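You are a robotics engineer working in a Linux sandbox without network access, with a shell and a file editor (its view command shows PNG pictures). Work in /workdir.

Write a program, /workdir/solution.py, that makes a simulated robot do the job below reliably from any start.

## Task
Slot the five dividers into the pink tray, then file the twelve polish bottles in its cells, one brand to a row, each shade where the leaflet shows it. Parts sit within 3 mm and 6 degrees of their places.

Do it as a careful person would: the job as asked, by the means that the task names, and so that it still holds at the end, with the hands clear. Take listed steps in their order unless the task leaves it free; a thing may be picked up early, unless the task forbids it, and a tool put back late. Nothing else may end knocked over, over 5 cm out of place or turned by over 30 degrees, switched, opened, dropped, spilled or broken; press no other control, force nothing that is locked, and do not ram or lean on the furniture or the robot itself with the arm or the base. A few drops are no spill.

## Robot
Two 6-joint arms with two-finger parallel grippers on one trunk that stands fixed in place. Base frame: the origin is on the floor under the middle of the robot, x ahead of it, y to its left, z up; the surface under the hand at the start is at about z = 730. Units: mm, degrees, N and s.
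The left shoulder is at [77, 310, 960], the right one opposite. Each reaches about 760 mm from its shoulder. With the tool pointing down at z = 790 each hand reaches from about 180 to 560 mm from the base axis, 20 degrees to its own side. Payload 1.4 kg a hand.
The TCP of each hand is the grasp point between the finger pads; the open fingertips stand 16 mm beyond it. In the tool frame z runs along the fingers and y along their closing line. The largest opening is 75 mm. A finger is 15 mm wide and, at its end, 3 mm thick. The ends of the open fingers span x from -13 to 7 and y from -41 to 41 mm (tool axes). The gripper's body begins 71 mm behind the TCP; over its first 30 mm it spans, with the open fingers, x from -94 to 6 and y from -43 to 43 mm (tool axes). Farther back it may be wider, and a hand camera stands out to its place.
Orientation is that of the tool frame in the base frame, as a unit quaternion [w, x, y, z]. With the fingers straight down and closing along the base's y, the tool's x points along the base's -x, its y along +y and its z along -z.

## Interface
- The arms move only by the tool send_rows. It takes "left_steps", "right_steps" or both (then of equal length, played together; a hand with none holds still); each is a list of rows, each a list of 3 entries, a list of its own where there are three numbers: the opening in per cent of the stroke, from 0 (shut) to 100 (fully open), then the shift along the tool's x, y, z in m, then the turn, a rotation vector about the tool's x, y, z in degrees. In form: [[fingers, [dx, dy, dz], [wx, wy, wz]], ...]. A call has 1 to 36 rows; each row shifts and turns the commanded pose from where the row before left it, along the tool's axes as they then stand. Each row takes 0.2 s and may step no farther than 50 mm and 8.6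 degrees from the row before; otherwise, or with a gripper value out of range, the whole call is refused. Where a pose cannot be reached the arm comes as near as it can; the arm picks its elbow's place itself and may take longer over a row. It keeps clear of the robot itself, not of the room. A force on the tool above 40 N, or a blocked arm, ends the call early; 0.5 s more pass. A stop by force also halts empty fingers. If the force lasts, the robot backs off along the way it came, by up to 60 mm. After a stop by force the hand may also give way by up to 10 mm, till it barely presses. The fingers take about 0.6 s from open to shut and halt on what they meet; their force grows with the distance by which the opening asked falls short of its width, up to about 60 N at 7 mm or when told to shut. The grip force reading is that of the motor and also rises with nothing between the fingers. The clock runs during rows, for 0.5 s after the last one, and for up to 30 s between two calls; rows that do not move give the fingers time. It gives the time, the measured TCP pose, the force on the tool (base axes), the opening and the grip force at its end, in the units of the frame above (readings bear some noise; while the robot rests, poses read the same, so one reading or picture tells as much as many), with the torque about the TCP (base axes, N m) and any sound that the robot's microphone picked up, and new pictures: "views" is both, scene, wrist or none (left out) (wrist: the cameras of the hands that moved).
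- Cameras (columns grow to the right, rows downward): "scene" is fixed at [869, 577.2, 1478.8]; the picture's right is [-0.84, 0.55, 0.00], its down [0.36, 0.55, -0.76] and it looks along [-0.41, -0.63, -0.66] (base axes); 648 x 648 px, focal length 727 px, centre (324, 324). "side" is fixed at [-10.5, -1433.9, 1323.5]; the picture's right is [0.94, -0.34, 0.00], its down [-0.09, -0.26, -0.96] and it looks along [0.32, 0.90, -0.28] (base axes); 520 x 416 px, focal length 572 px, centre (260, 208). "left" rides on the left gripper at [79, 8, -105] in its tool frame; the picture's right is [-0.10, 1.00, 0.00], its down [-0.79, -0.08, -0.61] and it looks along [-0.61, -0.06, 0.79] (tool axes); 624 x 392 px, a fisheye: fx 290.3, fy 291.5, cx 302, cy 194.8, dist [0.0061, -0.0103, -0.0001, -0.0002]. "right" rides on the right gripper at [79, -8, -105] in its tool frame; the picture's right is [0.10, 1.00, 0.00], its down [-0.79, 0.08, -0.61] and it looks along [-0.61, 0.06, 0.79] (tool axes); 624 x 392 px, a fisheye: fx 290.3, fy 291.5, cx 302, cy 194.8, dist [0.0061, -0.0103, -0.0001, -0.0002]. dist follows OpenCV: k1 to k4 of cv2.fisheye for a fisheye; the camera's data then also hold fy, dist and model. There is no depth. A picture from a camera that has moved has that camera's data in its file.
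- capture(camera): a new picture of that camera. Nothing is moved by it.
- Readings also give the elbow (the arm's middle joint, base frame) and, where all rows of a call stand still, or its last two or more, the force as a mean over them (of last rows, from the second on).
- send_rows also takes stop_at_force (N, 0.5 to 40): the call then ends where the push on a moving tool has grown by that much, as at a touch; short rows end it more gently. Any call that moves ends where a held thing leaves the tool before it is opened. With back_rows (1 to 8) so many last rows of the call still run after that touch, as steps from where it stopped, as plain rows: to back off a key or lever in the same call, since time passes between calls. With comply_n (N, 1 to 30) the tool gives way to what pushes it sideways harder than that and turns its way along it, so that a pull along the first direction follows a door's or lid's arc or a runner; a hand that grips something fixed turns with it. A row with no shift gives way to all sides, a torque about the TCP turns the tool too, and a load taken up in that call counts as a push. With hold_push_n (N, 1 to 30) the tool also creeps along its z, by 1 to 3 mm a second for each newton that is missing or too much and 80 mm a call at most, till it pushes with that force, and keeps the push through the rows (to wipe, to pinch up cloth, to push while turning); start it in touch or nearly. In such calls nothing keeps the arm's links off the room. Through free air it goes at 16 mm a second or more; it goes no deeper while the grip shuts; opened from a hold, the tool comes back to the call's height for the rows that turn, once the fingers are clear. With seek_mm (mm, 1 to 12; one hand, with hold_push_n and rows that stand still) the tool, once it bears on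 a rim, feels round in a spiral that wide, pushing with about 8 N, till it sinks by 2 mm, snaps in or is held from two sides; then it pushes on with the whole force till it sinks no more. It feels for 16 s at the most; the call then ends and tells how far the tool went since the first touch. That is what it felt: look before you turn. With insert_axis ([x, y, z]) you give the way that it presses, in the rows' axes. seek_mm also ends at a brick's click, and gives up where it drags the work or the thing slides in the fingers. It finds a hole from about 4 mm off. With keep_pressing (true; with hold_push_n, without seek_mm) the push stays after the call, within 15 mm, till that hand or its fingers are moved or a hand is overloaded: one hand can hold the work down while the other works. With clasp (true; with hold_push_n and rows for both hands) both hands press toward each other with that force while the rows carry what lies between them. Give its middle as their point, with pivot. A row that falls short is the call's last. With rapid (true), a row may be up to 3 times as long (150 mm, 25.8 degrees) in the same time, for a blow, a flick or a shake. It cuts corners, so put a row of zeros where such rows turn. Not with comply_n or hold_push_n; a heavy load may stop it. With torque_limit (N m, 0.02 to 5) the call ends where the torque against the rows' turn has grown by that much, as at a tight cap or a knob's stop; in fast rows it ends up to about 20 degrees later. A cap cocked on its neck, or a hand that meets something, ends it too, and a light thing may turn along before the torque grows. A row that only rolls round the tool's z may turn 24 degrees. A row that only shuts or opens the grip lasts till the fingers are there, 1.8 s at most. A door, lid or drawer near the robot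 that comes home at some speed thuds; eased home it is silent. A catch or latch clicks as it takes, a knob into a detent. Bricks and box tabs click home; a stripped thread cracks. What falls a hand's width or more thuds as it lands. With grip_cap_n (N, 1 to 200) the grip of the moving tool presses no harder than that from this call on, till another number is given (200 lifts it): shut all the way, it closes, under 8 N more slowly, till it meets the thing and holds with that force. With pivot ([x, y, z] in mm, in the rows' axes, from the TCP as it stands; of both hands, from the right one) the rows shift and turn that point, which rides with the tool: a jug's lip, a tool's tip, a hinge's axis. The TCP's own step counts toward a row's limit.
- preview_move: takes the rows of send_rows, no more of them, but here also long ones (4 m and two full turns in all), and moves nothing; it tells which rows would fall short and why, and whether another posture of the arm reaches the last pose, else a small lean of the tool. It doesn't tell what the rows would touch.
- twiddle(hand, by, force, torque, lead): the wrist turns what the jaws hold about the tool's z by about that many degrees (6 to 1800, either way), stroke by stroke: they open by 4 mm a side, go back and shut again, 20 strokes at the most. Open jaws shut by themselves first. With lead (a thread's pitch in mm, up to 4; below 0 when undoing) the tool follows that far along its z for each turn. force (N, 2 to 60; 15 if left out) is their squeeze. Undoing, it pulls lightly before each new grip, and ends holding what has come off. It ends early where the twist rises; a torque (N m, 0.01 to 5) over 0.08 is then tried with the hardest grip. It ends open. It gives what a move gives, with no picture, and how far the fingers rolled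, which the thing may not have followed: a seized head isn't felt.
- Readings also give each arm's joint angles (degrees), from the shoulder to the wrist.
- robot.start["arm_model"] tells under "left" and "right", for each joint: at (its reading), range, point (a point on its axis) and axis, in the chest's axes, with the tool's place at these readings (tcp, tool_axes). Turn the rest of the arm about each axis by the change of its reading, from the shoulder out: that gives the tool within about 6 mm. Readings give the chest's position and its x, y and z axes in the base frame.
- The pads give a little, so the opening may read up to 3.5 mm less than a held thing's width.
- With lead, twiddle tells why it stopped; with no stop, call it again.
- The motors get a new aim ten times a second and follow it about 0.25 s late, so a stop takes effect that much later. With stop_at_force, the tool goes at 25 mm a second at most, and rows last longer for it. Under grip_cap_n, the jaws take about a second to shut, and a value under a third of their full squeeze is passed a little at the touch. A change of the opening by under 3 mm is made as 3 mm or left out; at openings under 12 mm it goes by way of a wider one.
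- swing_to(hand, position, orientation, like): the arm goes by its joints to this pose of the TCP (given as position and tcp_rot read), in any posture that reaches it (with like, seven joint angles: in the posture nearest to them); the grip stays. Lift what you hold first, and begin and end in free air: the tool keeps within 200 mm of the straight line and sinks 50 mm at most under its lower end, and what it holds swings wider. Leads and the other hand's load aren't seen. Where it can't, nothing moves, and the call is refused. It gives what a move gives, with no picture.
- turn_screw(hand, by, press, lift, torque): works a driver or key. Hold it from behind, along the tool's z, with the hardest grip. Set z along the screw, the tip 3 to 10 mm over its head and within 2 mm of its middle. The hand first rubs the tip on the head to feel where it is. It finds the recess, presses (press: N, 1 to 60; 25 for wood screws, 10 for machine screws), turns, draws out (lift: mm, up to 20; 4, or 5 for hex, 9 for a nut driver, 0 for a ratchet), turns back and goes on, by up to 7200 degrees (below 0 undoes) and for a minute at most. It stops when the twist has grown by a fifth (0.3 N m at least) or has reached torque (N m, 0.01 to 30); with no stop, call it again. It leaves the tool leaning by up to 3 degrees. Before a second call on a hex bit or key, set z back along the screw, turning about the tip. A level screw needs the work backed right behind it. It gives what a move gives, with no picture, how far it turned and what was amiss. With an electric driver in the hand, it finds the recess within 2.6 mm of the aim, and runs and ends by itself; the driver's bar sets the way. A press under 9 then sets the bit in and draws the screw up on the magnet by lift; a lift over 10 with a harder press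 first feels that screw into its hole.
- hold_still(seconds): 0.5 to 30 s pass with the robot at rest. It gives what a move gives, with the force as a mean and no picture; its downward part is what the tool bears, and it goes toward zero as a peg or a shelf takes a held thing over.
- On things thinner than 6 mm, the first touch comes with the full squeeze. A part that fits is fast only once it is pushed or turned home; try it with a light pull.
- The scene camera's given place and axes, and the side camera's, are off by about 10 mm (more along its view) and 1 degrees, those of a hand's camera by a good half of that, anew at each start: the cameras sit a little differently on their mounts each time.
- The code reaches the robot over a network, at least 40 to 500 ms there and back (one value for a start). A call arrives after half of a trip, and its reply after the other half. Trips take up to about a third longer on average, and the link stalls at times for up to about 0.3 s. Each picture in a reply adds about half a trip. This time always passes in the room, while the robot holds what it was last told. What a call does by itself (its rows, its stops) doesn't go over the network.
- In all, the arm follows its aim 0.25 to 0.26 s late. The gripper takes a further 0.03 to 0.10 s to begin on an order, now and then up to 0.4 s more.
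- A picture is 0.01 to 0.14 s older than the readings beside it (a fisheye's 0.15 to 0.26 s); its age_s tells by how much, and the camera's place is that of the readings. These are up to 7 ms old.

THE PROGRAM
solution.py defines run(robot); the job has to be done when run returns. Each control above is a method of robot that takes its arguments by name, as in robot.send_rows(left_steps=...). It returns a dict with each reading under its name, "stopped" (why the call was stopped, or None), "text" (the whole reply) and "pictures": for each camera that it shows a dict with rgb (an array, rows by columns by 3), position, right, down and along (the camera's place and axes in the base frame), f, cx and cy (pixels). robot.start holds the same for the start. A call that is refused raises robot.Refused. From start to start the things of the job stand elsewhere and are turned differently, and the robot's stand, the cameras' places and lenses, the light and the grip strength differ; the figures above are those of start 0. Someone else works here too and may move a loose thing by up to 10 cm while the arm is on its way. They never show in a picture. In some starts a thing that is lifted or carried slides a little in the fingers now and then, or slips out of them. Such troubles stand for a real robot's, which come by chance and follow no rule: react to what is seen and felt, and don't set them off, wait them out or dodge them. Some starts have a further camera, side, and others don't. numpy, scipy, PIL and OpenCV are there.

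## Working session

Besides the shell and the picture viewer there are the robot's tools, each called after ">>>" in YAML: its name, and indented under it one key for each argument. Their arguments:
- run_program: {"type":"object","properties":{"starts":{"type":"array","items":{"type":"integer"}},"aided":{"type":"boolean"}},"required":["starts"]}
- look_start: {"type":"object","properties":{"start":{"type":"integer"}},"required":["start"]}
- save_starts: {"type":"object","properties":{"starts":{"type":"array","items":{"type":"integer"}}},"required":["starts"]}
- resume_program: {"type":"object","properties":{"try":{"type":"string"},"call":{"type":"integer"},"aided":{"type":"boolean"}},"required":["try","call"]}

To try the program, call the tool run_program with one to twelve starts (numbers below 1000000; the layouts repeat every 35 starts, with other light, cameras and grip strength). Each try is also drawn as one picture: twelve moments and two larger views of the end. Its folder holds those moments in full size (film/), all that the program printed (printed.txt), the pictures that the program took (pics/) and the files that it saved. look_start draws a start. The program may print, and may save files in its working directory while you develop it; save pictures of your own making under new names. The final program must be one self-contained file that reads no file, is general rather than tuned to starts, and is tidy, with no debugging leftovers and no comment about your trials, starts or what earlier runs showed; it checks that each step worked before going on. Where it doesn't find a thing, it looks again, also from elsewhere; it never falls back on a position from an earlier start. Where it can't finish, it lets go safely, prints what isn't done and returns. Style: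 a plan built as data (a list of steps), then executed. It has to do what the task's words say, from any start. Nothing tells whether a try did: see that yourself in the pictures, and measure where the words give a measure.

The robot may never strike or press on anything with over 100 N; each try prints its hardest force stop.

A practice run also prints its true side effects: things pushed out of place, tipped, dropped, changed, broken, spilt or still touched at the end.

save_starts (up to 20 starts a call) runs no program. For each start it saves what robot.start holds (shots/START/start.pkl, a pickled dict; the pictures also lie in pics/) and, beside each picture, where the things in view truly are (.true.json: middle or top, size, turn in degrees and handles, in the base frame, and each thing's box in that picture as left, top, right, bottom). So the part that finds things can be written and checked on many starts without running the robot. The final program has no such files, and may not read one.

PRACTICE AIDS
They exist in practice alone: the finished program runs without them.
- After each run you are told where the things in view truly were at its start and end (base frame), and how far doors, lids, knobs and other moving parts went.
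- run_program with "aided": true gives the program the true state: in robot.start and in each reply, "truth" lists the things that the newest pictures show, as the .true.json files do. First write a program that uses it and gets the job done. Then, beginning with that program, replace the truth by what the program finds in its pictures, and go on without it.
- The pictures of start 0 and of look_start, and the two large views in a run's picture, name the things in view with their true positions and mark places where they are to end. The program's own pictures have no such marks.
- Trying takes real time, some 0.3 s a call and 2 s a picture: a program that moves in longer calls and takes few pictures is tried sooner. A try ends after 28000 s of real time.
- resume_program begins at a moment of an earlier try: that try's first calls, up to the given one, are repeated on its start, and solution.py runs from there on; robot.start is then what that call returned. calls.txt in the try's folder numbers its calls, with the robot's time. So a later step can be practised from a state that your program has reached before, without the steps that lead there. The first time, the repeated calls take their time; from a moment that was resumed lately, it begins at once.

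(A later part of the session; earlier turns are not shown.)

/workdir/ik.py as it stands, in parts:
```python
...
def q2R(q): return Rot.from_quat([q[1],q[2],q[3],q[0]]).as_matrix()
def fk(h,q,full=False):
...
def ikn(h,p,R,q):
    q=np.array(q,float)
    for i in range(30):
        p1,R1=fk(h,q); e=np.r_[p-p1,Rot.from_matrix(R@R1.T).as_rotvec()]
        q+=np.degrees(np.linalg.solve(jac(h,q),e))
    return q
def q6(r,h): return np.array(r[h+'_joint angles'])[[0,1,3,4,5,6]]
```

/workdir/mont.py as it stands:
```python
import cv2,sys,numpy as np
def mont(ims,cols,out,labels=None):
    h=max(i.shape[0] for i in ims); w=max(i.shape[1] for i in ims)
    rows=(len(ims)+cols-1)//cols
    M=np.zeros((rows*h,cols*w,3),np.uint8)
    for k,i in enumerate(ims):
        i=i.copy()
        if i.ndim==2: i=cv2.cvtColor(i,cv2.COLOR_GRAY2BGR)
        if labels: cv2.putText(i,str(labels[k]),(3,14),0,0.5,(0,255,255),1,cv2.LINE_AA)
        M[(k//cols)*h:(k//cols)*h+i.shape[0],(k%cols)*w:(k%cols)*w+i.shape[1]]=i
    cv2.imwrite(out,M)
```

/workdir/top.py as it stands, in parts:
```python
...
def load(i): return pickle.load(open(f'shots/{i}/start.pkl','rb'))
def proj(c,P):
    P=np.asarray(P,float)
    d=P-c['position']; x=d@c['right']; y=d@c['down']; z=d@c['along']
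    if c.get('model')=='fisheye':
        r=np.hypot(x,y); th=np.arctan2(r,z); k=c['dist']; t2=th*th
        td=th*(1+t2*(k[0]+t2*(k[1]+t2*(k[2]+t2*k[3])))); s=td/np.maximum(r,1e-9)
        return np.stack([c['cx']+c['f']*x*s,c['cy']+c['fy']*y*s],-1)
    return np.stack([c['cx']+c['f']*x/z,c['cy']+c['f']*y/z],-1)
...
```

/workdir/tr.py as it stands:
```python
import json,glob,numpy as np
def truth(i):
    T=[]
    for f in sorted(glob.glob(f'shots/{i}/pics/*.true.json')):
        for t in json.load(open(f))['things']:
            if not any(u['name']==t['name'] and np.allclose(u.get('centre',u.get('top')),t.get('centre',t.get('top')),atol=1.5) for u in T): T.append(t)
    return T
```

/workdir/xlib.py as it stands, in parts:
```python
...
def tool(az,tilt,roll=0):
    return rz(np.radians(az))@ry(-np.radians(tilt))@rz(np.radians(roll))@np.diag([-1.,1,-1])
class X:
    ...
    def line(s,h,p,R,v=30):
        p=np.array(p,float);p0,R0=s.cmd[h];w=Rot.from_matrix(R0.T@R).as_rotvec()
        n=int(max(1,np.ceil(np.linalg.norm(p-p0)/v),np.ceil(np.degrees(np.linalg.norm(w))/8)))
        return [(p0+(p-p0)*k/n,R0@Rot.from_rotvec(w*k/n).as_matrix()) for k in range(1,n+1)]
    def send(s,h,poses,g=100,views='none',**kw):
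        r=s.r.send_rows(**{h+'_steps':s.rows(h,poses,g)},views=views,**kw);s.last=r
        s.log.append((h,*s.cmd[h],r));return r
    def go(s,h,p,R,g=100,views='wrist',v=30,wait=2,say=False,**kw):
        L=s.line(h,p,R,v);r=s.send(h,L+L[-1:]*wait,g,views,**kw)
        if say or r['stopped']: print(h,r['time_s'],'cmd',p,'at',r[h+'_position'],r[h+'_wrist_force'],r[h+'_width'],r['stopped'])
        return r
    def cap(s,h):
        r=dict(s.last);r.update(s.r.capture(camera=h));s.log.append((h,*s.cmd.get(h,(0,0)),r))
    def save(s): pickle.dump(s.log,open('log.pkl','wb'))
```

View /workdir/v/a.png

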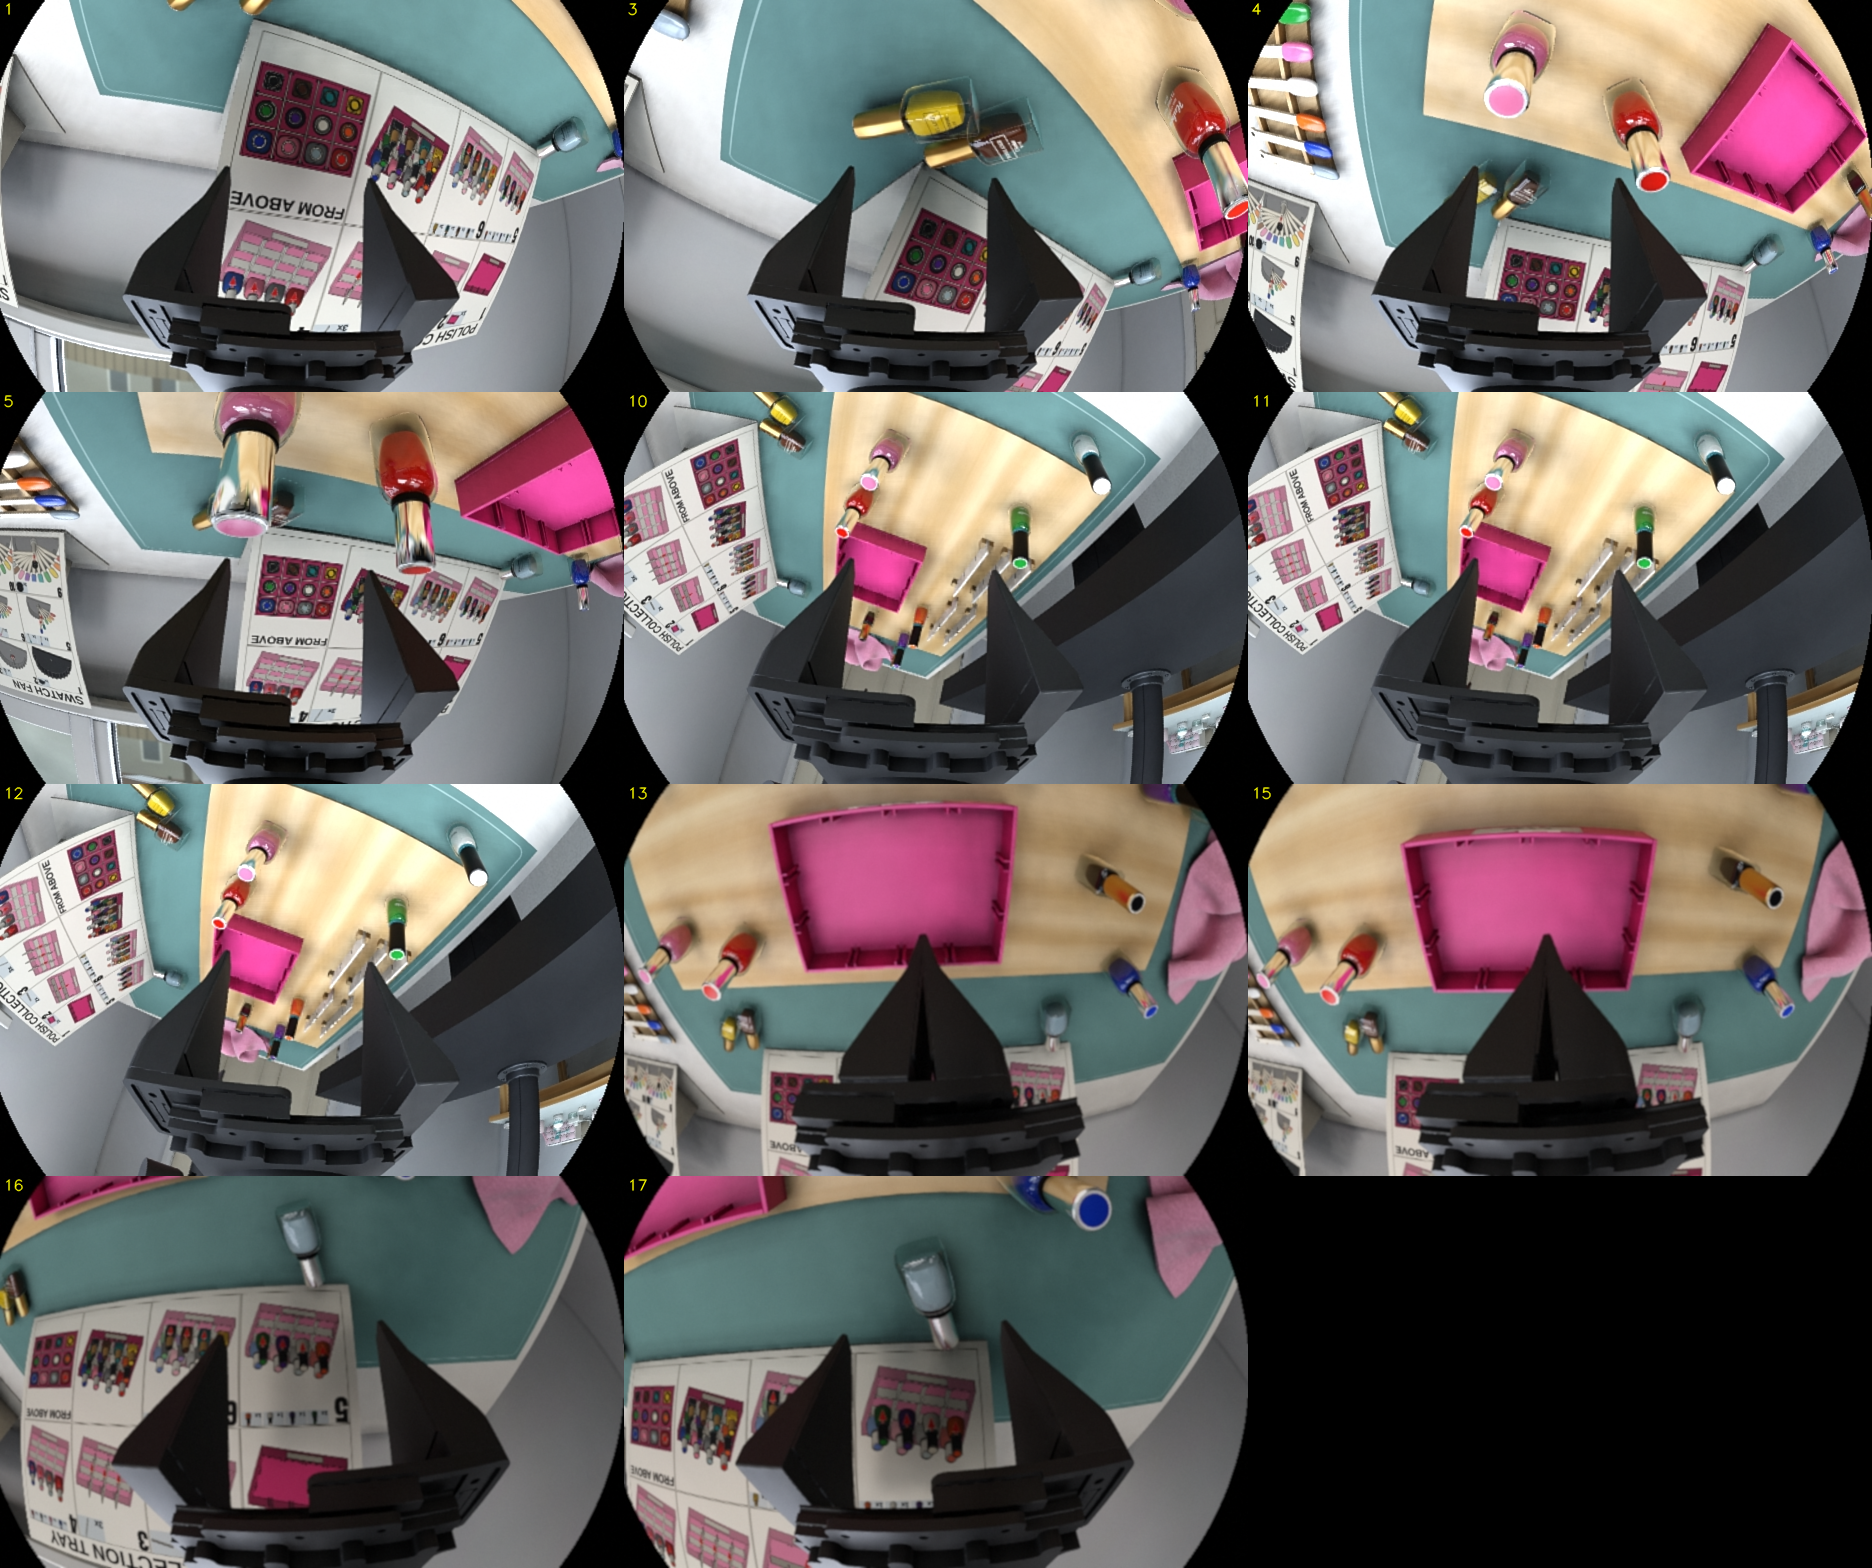

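```bash
cd /workdir; python3 -c "
import pickle,cv2,numpy as np
from mont import mont
L=pickle.load(open('runs/005_start2/log.pkl','rb'))
ims=[r['pictures'][h]['rgb'][...,::-1] for h,p,R,r in L if r['pictures']]
z=lambda im,x,y,w,h,s:cv2.resize(im[y:y+h,x:x+w],None,fx=s,fy=s,interpolation=cv2.INTER_LANCZOS4)[::-1,::-1]
br=lambda im:np.clip(im.astype(float)*1.5,0,255).astype(np.uint8)
mont([br(z(ims[2],230,60,220,150,4)),z(ims[3],210,50,220,150,4),z(ims[4],220,0,230,200,3.8),z(ims[8],150,0,230,200,3.8)],2,'v/c.png')
"
```

```text
(no output)
```

View /workdir/v/c.png

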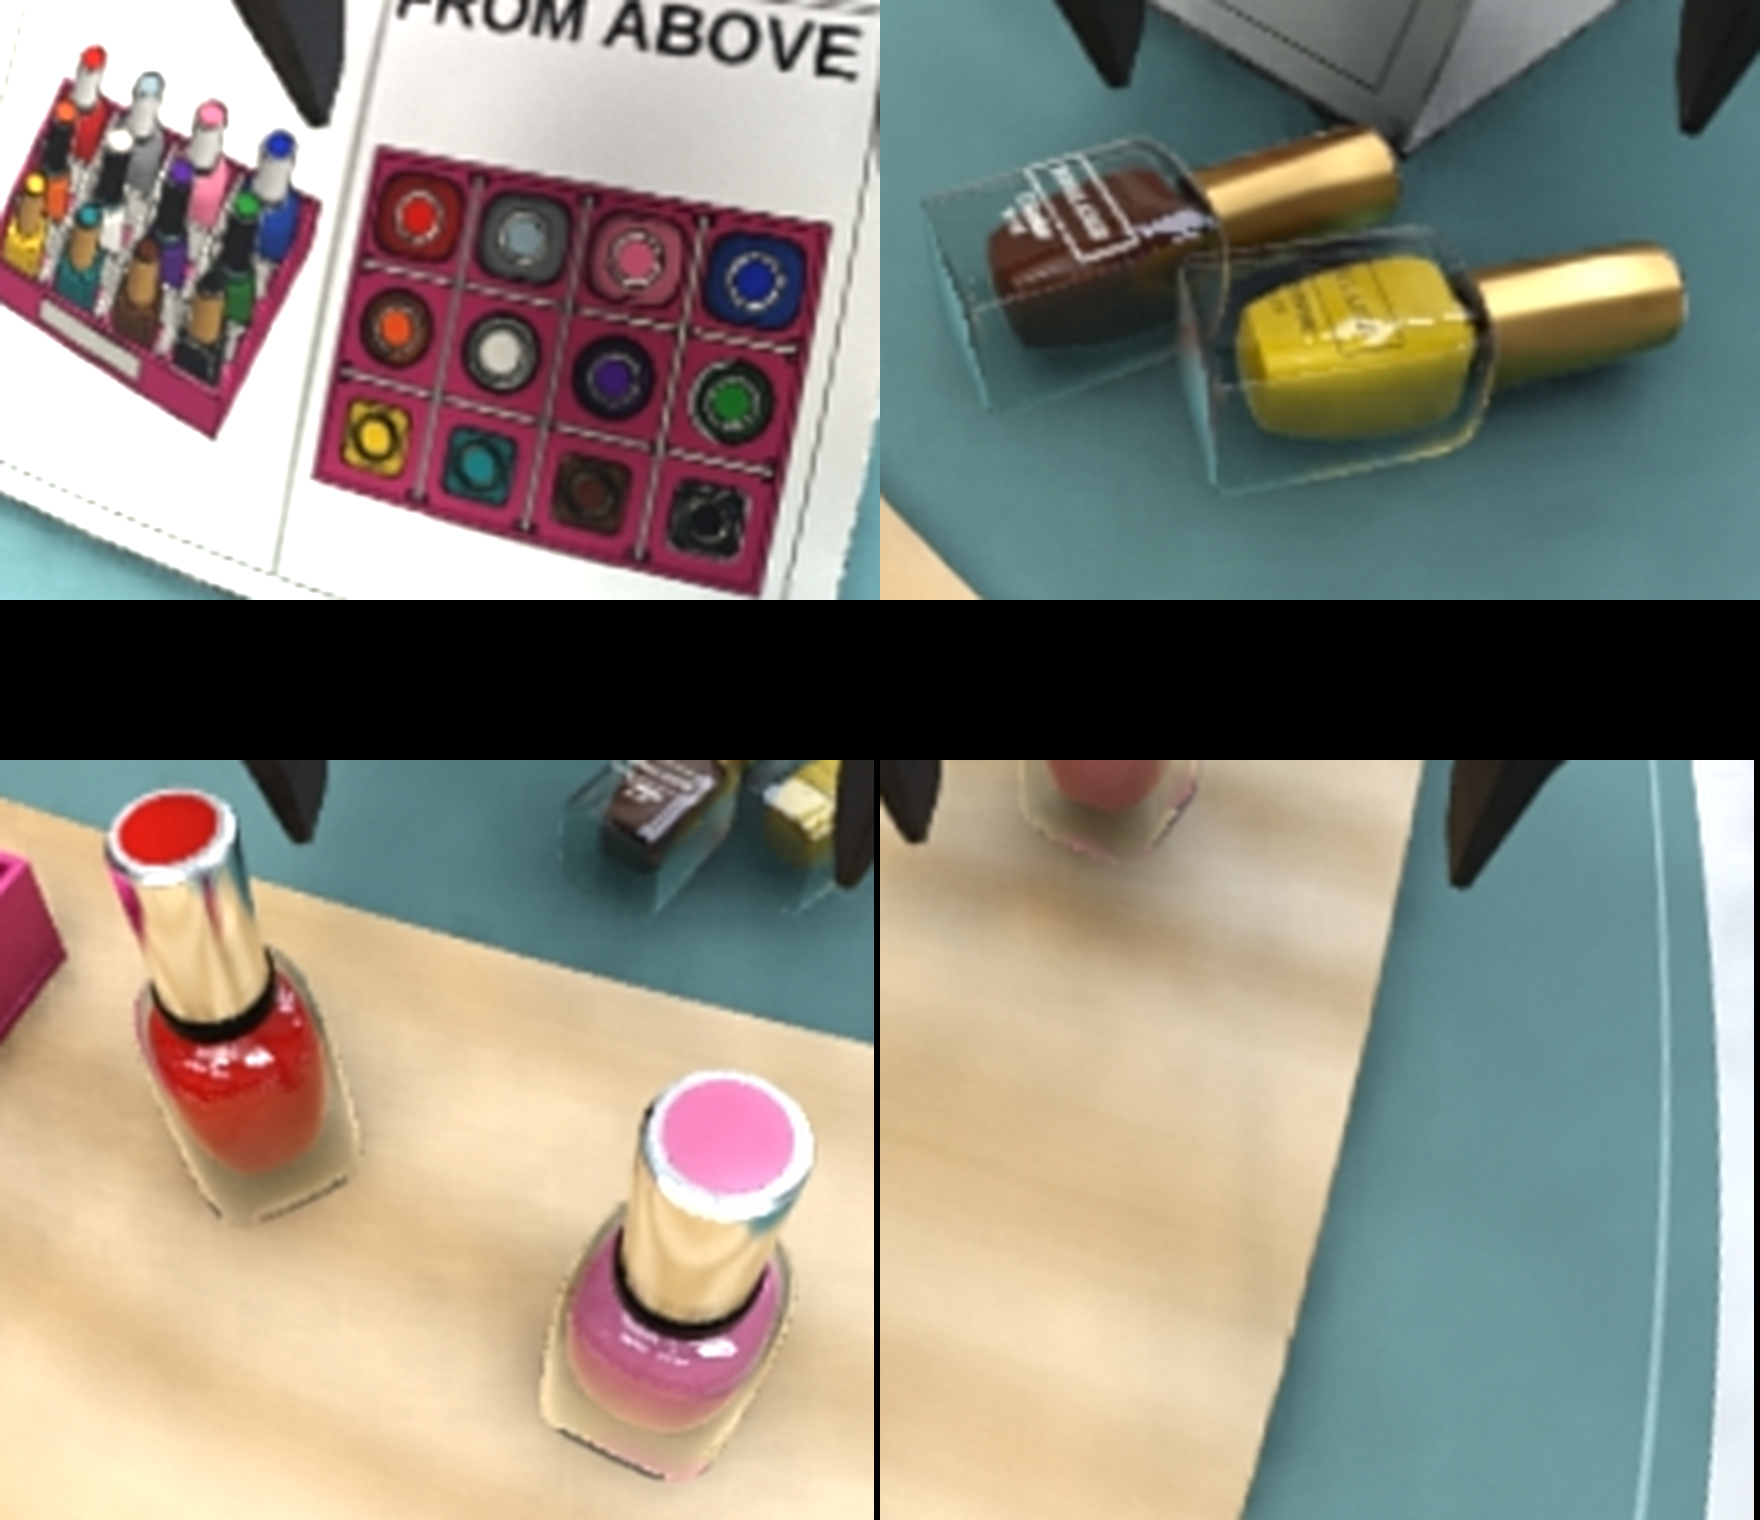

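```bash
cd /workdir; cat > solution.py <<'E'
import sys,time; sys.path.insert(0,'/workdir')
from xlib import *
def run(robot):
    x=X(robot);go=x.go;t0=time.time()
    go('left',[300,400,960],tool(0,0),views='none')
    r=go('right',[480,-50,880],tool(20,15),views='none')
    q0=ikn('right',*x.cmd['right'],q6(r,'right'))
    H=[]
    for a in np.r_[np.arange(0,3,.3),np.arange(3,-3,-.3),np.arange(-3,3,.15)]:
        q=q0+a*np.array([.5,1,-1,1,.7,.7]);P=fk('right',q)
        r=x.send('right',[P,P]);H.append((q,r))
    pickle.dump(H,open('h.pkl','wb'));print(time.time()-t0);x.log=[]
    go('right',[400,-100,900],tool(0,0),views='none')
    go('right',[360,-20,860],tool(90,0),views='none')
    go('right',[360,-20,860],tool(90,50),views='none')
    go('left',[340,150,880],tool(0,0),views='none',g=20);x.cap('right')
    go('left',[340,150,880],tool(0,0,-45),views='none',g=20);x.cap('right')
    go('left',[340,190,880],tool(0,0,-90),views='none',g=20);x.cap('right')
    go('left',[340,190,880],tool(0,0,-90),views='none',g=100);x.cap('right')
    go('left',[340,190,880],tool(0,0,0),views='none',g=100);x.cap('right')
    go('left',[340,190,880],tool(0,0,90),views='none',g=100);x.cap('right')
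    print(time.time()-t0)
    x.save()
E
```

```text
(no output)
```

>>> run_program:
  starts: [15]

```text
start 15: the program ran to its end; ended at 99 s after 87 calls; force stops 0; side effects: none; picture: runs/006_start15/film.png
truly, at the start (base frame, mm): long divider middle [270.0, 170.0, 749.0], turned -90.0 degrees; long divider middle [307.0, 170.0, 749.0], turned -90.0 degrees; short divider middle [257.0, 0.0, 749.0], turned -90.0 degrees; short divider middle [290.0, 0.0, 749.0], turned -90.0 degrees; short divider middle [323.0, 0.0, 749.0], turned -90.0 degrees; polish bottle middle [516.0, -143.0, 776.0], turned 120.0 degrees; polish bottle middle [543.0, 241.0, 776.0], turned -91.0 degrees; polish bottle middle [433.0, -101.0, 776.0], turned 178.0 degrees; polish bottle middle [426.0, 350.0, 776.0], turned 174.0 degrees; polish bottle middle [420.0, 248.0, 778.0], turned 131.0 degrees; polish bottle middle [375.0, -244.0, 772.0], turned -179.0 degrees; polish bottle middle [544.0, 341.0, 778.0], turned -143.0 degrees; polish bottle middle [378.0, -106.0, 778.0], turned 177.0 degrees; polish bottle middle [597.0, -173.0, 766.0], turned 53.0 degrees; polish bottle middle [372.0, 305.0, 772.0], turned 171.0 degrees; polish bottle middle [510.0, -80.0, 772.0], turned -83.0 degrees
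truly, at the end (base frame, mm): long divider middle [270.0, 170.0, 749.0], turned -90.0 degrees; long divider middle [307.0, 170.0, 749.0], turned -90.0 degrees; short divider middle [257.0, 0.0, 749.0], turned -90.0 degrees; short divider middle [290.0, 0.0, 749.0], turned -90.0 degrees; short divider middle [323.0, 0.0, 749.0], turned -90.0 degrees; polish bottle middle [516.0, -143.0, 776.0], turned 120.0 degrees; polish bottle middle [543.0, 241.0, 776.0], turned -91.0 degrees; polish bottle middle [433.0, -101.0, 776.0], turned 178.0 degrees; polish bottle middle [426.0, 350.0, 776.0], turned 174.0 degrees; polish bottle middle [420.0, 248.0, 778.0], turned 131.0 degrees; polish bottle middle [375.0, -244.0, 772.0], turned -179.0 degrees; polish bottle middle [544.0, 341.0, 778.0], turned -143.0 degrees; polish bottle middle [378.0, -106.0, 778.0], turned 177.0 degrees; polish bottle middle [597.0, -173.0, 766.0], turned 53.0 degrees; polish bottle middle [372.0, 305.0, 772.0], turned 171.0 degrees; polish bottle middle [510.0, -80.0, 772.0], turned -83.0 degrees
43.47875714302063
62.46599245071411
```

```bash
cd /workdir; cat runs/006*/printed.txt; cat > plot.py <<'E'
import numpy as np,cv2
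COL=[(0,0,220),(0,160,0),(220,0,0),(0,160,220),(200,0,200),(0,0,0),(160,160,0)]
def plot(series,w=420,h=300,title='',line=True):
    im=np.full((h,w,3),255,np.uint8);X=np.concatenate([s[0] for s in series]);Y=np.concatenate([s[1] for s in series])
    x0,x1,y0,y1=X.min(),X.max()+1e-9,Y.min(),Y.max()+1e-9
    f=lambda x,y:(int(45+(x-x0)/(x1-x0)*(w-55)),int(h-20-(y-y0)/(y1-y0)*(h-40)))
    for y in np.linspace(y0,y1,5): cv2.line(im,f(x0,y),f(x1,y),(225,225,225));cv2.putText(im,'%.2f'%y,(0,f(x0,y)[1]+4),0,.35,(0,0,0))
    for x in np.linspace(x0,x1,5): cv2.line(im,f(x,y0),f(x,y1),(225,225,225));cv2.putText(im,'%.1f'%x,(f(x,y0)[0]-14,h-5),0,.35,(0,0,0))
    for k,(a,b) in enumerate(series):
        p=[f(u,v) for u,v in zip(a,b)]
        for i,q in enumerate(p):
            cv2.circle(im,q,2,COL[k%7],-1)
            if i and line: cv2.line(im,p[i-1],q,COL[k%7])
    cv2.putText(im,title,(60,12),0,.45,(0,0,0));return im
E
python3 -c "
from ik import *
from plot import *
from mont import mont
import pickle,glob
d=glob.glob('runs/006*')[0]
H=pickle.load(open(d+'/h.pkl','rb'))
Q=np.array([h[0] for h in H]);M=np.array([q6(h[1],'right') for h in H])
mont([plot([(Q[:,j],M[:,j]-Q[:,j])],title='J%d'%j) for j in range(6)],3,'v/a.png')
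L=pickle.load(open(d+'/log.pkl','rb'))
mont([r['pictures']['right']['rgb'][::-1,::-1,::-1] for h,p,R,r in L if r['pictures']],3,'v/b.png')
"
```

```text
43.47875714302063
62.46599245071411
```

View /workdir/v/a.png

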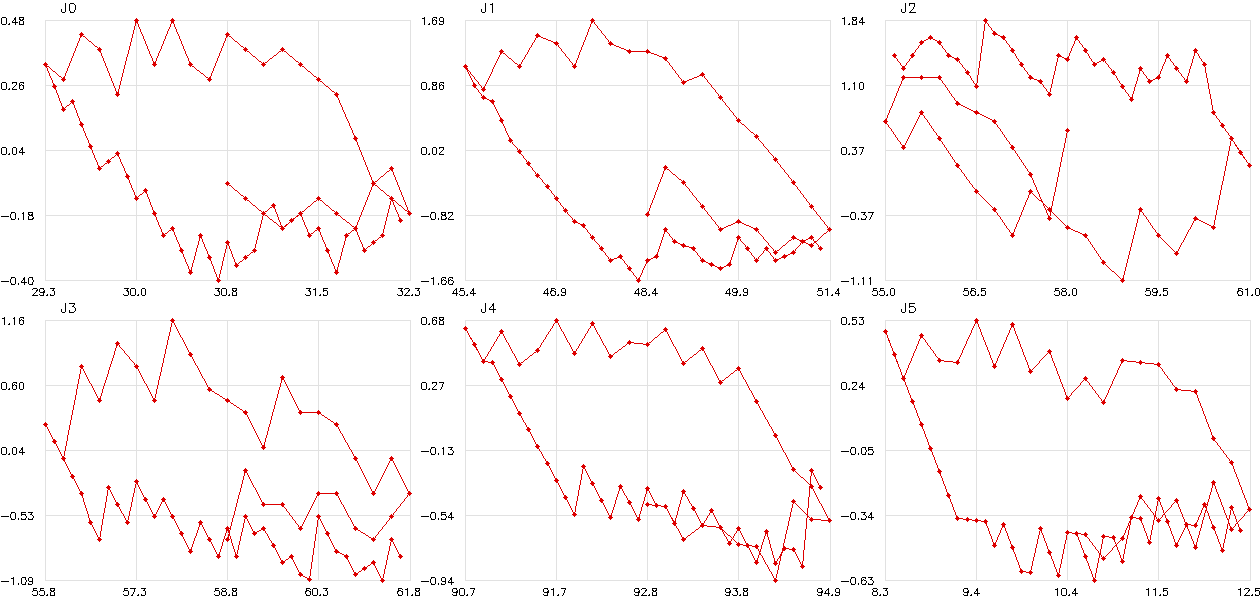

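View /workdir/v/b.png

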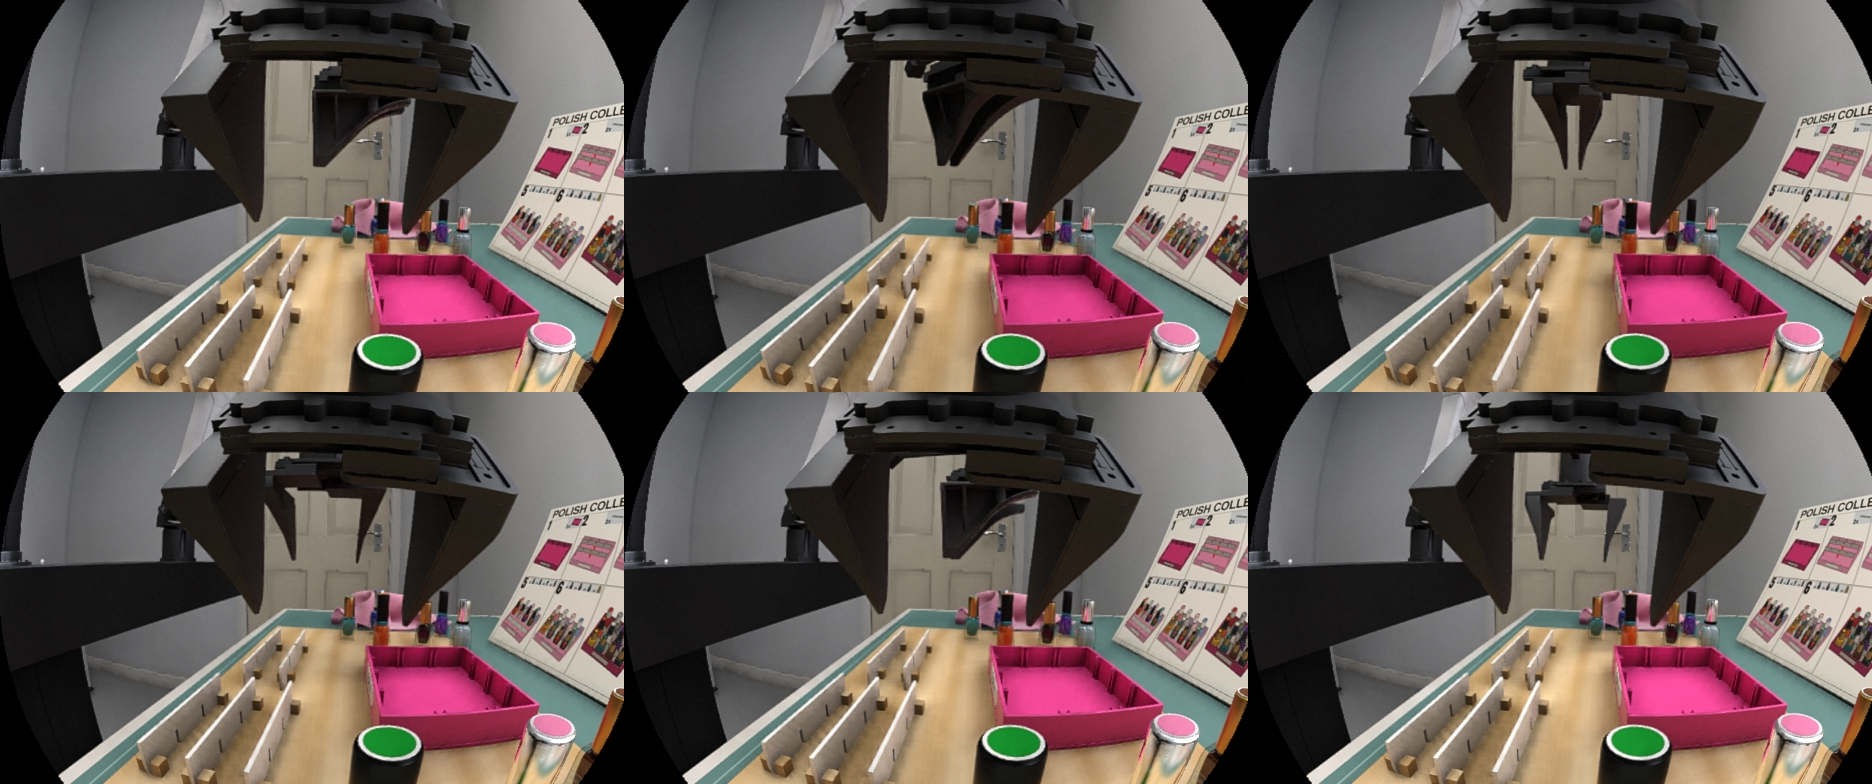

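```bash
cd /workdir; cat > solution.py <<'E'
import sys,time; sys.path.insert(0,'/workdir')
from xlib import *
def run(robot):
    x=X(robot);go=x.go;t0=time.time();h='right'
    go('left',[300,400,960],tool(0,0),views='none')
    r=go(h,[480,-50,880],tool(20,15),views='none')
    q0=ikn(h,*x.cmd[h],q6(r,h));rng=np.random.default_rng(0)
    B=np.array([.4,1.4,1.2,.8,.65,.5]);S=np.array([1,1,-1,1,1,1.])
    def play(qs,name):
        r=x.send(h,[fk(h,q) for q in qs]);qm=ikn(h,np.array(r[h+'_position']),q2R(r[h+'_tcp_rot']),q0);return qm,np.array(r[h+'_position'])
    S_={
     'fast':lambda q:[q-2*B*S,q-2*B*S,q+B*S,q+B*S],
     'slow':lambda q:[q-2*B*S,q-2*B*S]+[q+B*S*a for a in(-1,0,.5,.8,1,1)],
     'fastrelax':lambda q:[q-2*B*S,q-2*B*S,q+B*S,q+B*S,q+B*S,q],
     'dither':lambda q:[q+B*S*a*(-1)**k for k,a in enumerate(np.linspace(3,.6,14))]+[q,q],
     'dither2':lambda q:[q+B*S*a*(-1)**k for k,a in enumerate(np.linspace(2,.7,10)) for _ in(0,1)]+[q,q],
    }
    for n,f in S_.items():
        E=[];P=[]
        for k in range(10):
            q=q0+rng.uniform(-.3,.3,6)*(k>=4)
            qm,p=play(f(q),n);E.append(qm-q);P.append(p-fk(h,q)[0])
        E=np.array(E);P=np.array(P)
        print(n,'mean',E.mean(0),'sd same',E[:4].std(0),'sd',E.std(0),'pos',P.mean(0),P[:4].std(0),P.std(0))
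    for amp in(1.0,1.3,1.6,2.0,2.5):
        qm,p=play(S_['dither'](q0),'');out=[]
        for k in range(6):
            sg=S*(1 if k<3 else -1);c=qm-0
            q1,p=play([c,c+sg*B*amp,c,c],'');out.append((q1-qm)*sg);qm=q1
        print('pulse',amp,np.mean(out,0),np.std(out,0))
    print(time.time()-t0)
E
```

```text
(no output)
```

>>> run_program:
  starts: [15,26]

```text
start 15: the program ran to its end; ended at 208 s after 87 calls; force stops 0; side effects: none; picture: runs/007_start15/film.png
truly, at the start (base frame, mm): long divider middle [270.0, 170.0, 749.0], turned -90.0 degrees; long divider middle [307.0, 170.0, 749.0], turned -90.0 degrees; short divider middle [257.0, 0.0, 749.0], turned -90.0 degrees; short divider middle [290.0, 0.0, 749.0], turned -90.0 degrees; short divider middle [323.0, 0.0, 749.0], turned -90.0 degrees; polish bottle middle [516.0, -143.0, 776.0], turned 120.0 degrees; polish bottle middle [543.0, 241.0, 776.0], turned -91.0 degrees; polish bottle middle [433.0, -101.0, 776.0], turned 178.0 degrees; polish bottle middle [426.0, 350.0, 776.0], turned 174.0 degrees; polish bottle middle [420.0, 248.0, 778.0], turned 131.0 degrees; polish bottle middle [375.0, -244.0, 772.0], turned -179.0 degrees; polish bottle middle [544.0, 341.0, 778.0], turned -143.0 degrees; polish bottle middle [378.0, -106.0, 778.0], turned 177.0 degrees; polish bottle middle [597.0, -173.0, 766.0], turned 53.0 degrees; polish bottle middle [372.0, 305.0, 772.0], turned 171.0 degrees; polish bottle middle [510.0, -80.0, 772.0], turned -83.0 degrees
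truly, at the end (base frame, mm): long divider middle [270.0, 170.0, 749.0], turned -90.0 degrees; long divider middle [307.0, 170.0, 749.0], turned -90.0 degrees; short divider middle [257.0, 0.0, 749.0], turned -90.0 degrees; short divider middle [290.0, 0.0, 749.0], turned -90.0 degrees; short divider middle [323.0, 0.0, 749.0], turned -90.0 degrees; polish bottle middle [516.0, -143.0, 776.0], turned 120.0 degrees; polish bottle middle [543.0, 241.0, 776.0], turned -91.0 degrees; polish bottle middle [433.0, -101.0, 776.0], turned 178.0 degrees; polish bottle middle [426.0, 350.0, 776.0], turned 174.0 degrees; polish bottle middle [420.0, 248.0, 778.0], turned 131.0 degrees; polish bottle middle [375.0, -244.0, 772.0], turned -179.0 degrees; polish bottle middle [544.0, 341.0, 778.0], turned -143.0 degrees; polish bottle middle [378.0, -106.0, 778.0], turned 177.0 degrees; polish bottle middle [597.0, -173.0, 766.0], turned 53.0 degrees; polish bottle middle [372.0, 305.0, 772.0], turned 171.0 degrees; polish bottle middle [510.0, -80.0, 772.0], turned -83.0 degrees
fast mean [ 0.21  0.29 -0.59  0.23  0.19  0.1 ] sd same [0.09 0.15 0.15 0.12 0.06 0.15] sd [0.07 0.4  0.64 0.25 0.14 0.17] pos [0.37 1.76 0.3 ] [0.51 0.65 0.54] [1.41 0.95 1.47]
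slow mean [ 0.16  0.29 -0.22  0.18  0.07  0.03] sd same [0.04 0.37 0.49 0.22 0.12 0.12] sd [0.08 0.34 0.49 0.31 0.09 0.13] pos [-0.78  0.93 -1.36] [0.58 0.52 0.9 ] [0.65 0.56 0.68]
fastrelax mean [ 0.14 -0.01  0.03 -0.05  0.22  0.14] sd same [0.08 0.15 0.23 0.19 0.07 0.08] sd [0.13 0.24 0.26 0.18 0.13 0.14] pos [-0.25  0.67 -0.04] [0.69 0.33 2.03] [0.75 0.72 2.04]
dither mean [ 0.1  -0.19  0.93 -0.36  0.12 -0.08] sd same [0.11 0.32 0.56 0.38 0.12 0.06] sd [0.11 0.33 0.41 0.28 0.11 0.11] pos [-2.29 -0.88 -2.75] [0.94 0.63 1.22] [0.79 0.77 1.76]
dither2 mean [ 0.11 -0.16  1.   -0.42  0.02 -0.16] sd same [0.06 0.31 0.56 0.33 0.11 0.14] sd [0.07 0.31 0.64 0.39 0.11 0.15] pos [-2.53 -0.64 -3.26] [0.9  0.29 1.53] [1.01 0.69 2.51]
pulse 1.0 [0.03 0.16 0.59 0.32 0.11 0.05] [0.03 0.18 0.64 0.27 0.11 0.1 ]
pulse 1.3 [0.05 0.3  0.4  0.18 0.16 0.13] [0.06 0.18 0.78 0.25 0.14 0.1 ]
pulse 1.6 [0.06 0.51 0.62 0.23 0.19 0.18] [0.08 0.1  0.63 0.2  0.09 0.16]
pulse 2.0 [0.11 0.84 0.77 0.34 0.31 0.33] [0.16 0.16 0.56 0.11 0.14 0.11]
pulse 2.5 [0.14 0.92 0.37 0.2  0.42 0.27] [0.2  0.29 0.99 0.32 0.16 0.1 ]
107.09382057189941

start 26: the program ran to its end; ended at 229 s after 87 calls; force stops 0; side effects: none; picture: runs/007_start26/film.png
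truly, at the start (base frame, mm): long divider middle [220.0, 70.0, 749.0], turned -90.0 degrees; long divider middle [257.0, 70.0, 749.0], turned -90.0 degrees; short divider middle [207.0, -100.0, 749.0], turned -90.0 degrees; short divider middle [240.0, -100.0, 749.0], turned -90.0 degrees; short divider middle [273.0, -100.0, 749.0], turned -90.0 degrees; polish bottle middle [377.0, -192.0, 776.0], turned -111.0 degrees; polish bottle middle [271.0, 193.0, 776.0], turned -158.0 degrees; polish bottle middle [458.0, -256.0, 776.0], turned -169.0 degrees; polish bottle middle [365.0, 182.0, 776.0], turned -176.0 degrees; polish bottle middle [343.0, 108.0, 778.0], turned -124.0 degrees; polish bottle middle [290.0, -339.0, 772.0], turned -69.0 degrees; polish bottle middle [455.0, 205.0, 778.0], turned 131.0 degrees; polish bottle middle [229.0, -203.0, 778.0], turned 180.0 degrees; polish bottle middle [469.0, -191.0, 772.0], turned -21.0 degrees; polish bottle middle [410.0, 263.0, 772.0], turned 57.0 degrees; polish bottle middle [523.0, -256.0, 766.0], turned 156.0 degrees
truly, at the end (base frame, mm): long divider middle [220.0, 70.0, 749.0], turned -90.0 degrees; long divider middle [257.0, 70.0, 749.0], turned -90.0 degrees; short divider middle [207.0, -100.0, 749.0], turned -90.0 degrees; short divider middle [240.0, -100.0, 749.0], turned -90.0 degrees; short divider middle [273.0, -100.0, 749.0], turned -90.0 degrees; polish bottle middle [377.0, -192.0, 776.0], turned -111.0 degrees; polish bottle middle [271.0, 193.0, 776.0], turned -158.0 degrees; polish bottle middle [458.0, -256.0, 776.0], turned -169.0 degrees; polish bottle middle [365.0, 182.0, 776.0], turned -176.0 degrees; polish bottle middle [343.0, 108.0, 778.0], turned -124.0 degrees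; polish bottle middle [290.0, -339.0, 772.0], turned -69.0 degrees; polish bottle middle [455.0, 205.0, 778.0], turned 131.0 degrees; polish bottle middle [229.0, -203.0, 778.0], turned 180.0 degrees; polish bottle middle [469.0, -191.0, 772.0], turned -21.0 degrees; polish bottle middle [410.0, 263.0, 772.0], turned 57.0 degrees; polish bottle middle [523.0, -256.0, 766.0], turned 156.0 degrees
fast mean [-0.02 -0.03 -0.09  0.05  0.28  0.05] sd same [0.04 0.15 0.36 0.16 0.1  0.09] sd [0.08 0.22 0.4  0.34 0.1  0.11] pos [ 0.69 -0.68  0.64] [1.11 0.76 1.2 ] [0.94 0.77 1.08]
slow mean [ 0.17  0.4  -0.42  0.12  0.22  0.05] sd same [0.08 0.15 0.18 0.2  0.17 0.1 ] sd [0.1  0.32 0.35 0.23 0.18 0.19] pos [ 0.26  1.12 -1.32] [0.21 0.59 0.46] [0.37 0.74 1.33]
fastrelax mean [ 0.07  0.16 -0.32  0.09  0.22  0.06] sd same [0.03 0.18 0.11 0.12 0.06 0.07] sd [0.08 0.15 0.26 0.17 0.06 0.1 ] pos [0.7  0.4  0.17] [0.84 0.33 1.09] [1.09 0.49 1.5 ]
dither mean [ 0.07 -0.06  0.67 -0.32  0.11 -0.03] sd same [0.07 0.15 0.33 0.24 0.1  0.11] sd [0.06 0.16 0.31 0.2  0.1  0.1 ] pos [-1.48 -0.55 -2.52] [0.59 0.61 1.61] [0.6  0.57 1.5 ]
dither2 mean [ 0.06  0.06  0.62 -0.26  0.05 -0.08] sd same [0.04 0.14 0.32 0.25 0.09 0.04] sd [0.07 0.11 0.31 0.26 0.06 0.08] pos [-1.68 -0.67 -3.36] [0.49 0.21 0.88] [0.5  0.53 1.41]
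pulse 1.0 [0.05 0.07 0.23 0.17 0.19 0.01] [0.04 0.15 0.22 0.26 0.17 0.06]
pulse 1.3 [0.05 0.28 0.51 0.27 0.17 0.09] [0.02 0.09 0.31 0.22 0.17 0.13]
pulse 1.6 [0.06 0.61 0.92 0.45 0.26 0.13] [0.08 0.25 0.63 0.32 0.17 0.1 ]
pulse 2.0 [0.06 0.75 0.66 0.4  0.26 0.23] [0.05 0.28 0.78 0.34 0.21 0.17]
pulse 2.5 [0.12 0.97 0.47 0.34 0.43 0.33] [0.06 0.15 0.68 0.29 0.16 0.12]
119.09877753257751
```

```bash
cd /workdir; ls -l --time-style=full-iso runs/007_start15 runs/007_start26 | cut -c30-
```

```text
772 1970-01-01 00:00:00.000000000 +0000 calls.txt
096 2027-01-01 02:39:31.179742371 +0000 film
185 1970-01-01 00:00:00.000000000 +0000 film.png
096 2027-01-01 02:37:36.822319276 +0000 pics
301 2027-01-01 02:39:24.175742115 +0000 printed.txt
569 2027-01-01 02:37:36.299271807 +0000 solution.py



774 1970-01-01 00:00:00.000000000 +0000 calls.txt
096 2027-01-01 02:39:43.695742829 +0000 film
146 1970-01-01 00:00:00.000000000 +0000 film.png
096 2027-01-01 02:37:37.202652613 +0000 pics
301 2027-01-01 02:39:36.519742566 +0000 printed.txt
569 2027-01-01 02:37:36.700451683 +0000 solution.py
```

```bash
cd /workdir; python3 -c "
from top import *
from ik import *
L=[l for l in pickle.load(open('runs/006_start15/log.pkl','rb')) if l[3]['pictures']]
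def view(c,p,R,ax,off,x0,x1,z0,z1,s=4):
    A,Z=np.meshgrid(np.arange(x0,x1,1/s),np.arange(z0,z1,1/s))
    P=np.stack([A,0*A+off,Z],-1) if ax==0 else np.stack([0*A+off,A,Z],-1)
    uv=proj(c,P@R.T+p).astype(np.float32)
    im=cv2.remap(c['rgb'][...,::-1],uv[...,0],uv[...,1],cv2.INTER_CUBIC)
    im=(255*(im/255.)**.55).astype(np.uint8)
    for a in range(x0,x1,20): cv2.line(im,(int((a-x0)*s),0),(int((a-x0)*s),3000),(0,255,255),1);cv2.putText(im,str(a),(int((a-x0)*s)+2,12),0,.4,(0,0,255))
    for a in range(z0,z1,20): cv2.line(im,(0,int((a-z0)*s)),(3000,int((a-z0)*s)),(0,255,255),1);cv2.putText(im,str(a),(2,int((a-z0)*s)+24),0,.4,(0,0,255))
    return im
ims=[]
for k,ax,off in((0,0,-7),(2,1,3),(5,1,-10)):
    r=L[k][3];ims.append(view(r['pictures']['right'],np.array(r['left_position']),q2R(r['left_tcp_rot']),ax,off,-120 if ax==0 else -80,40 if ax==0 else 80,-100,40,3.5))
best=[]
for i in range(40):
    s=load(i)
    for h in('left','right'):
      for cam in('scene','side'):
        c=s['pictures'][cam];p=np.array(s[h+'_position']);d=p-[0,0,-100]-c['position'];n=np.linalg.norm(d);uv=proj(c,[p+[0,0,200],p+[-130,0,100],p+[100,0,0]])
        if (uv>10).all() and (uv<630).all(): best.append((abs(d[1])/n*c['f']/n,i,h,cam))
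best.sort(reverse=True);print(best[:6])
for _,i,h,cam in best[:3]:
    s=load(i);ims.append(view(s['pictures'][cam],np.array(s[h+'_position']),q2R(s[h+'_tcp_rot']),0,0,-160,160,-300,40,1.7))
mont(ims,3,'v/c.png')
"
```

```text
[(np.float64(1.1317869314033484), 31, 'left', 'side'), (np.float64(1.036689489417877), 21, 'left', 'side'), (np.float64(0.9777038115269026), 11, 'left', 'scene'), (np.float64(0.8544220613989384), 4, 'right', 'scene'), (np.float64(0.8105238805384125), 19, 'right', 'side'), (np.float64(0.801347189861781), 16, 'left', 'scene')]
```

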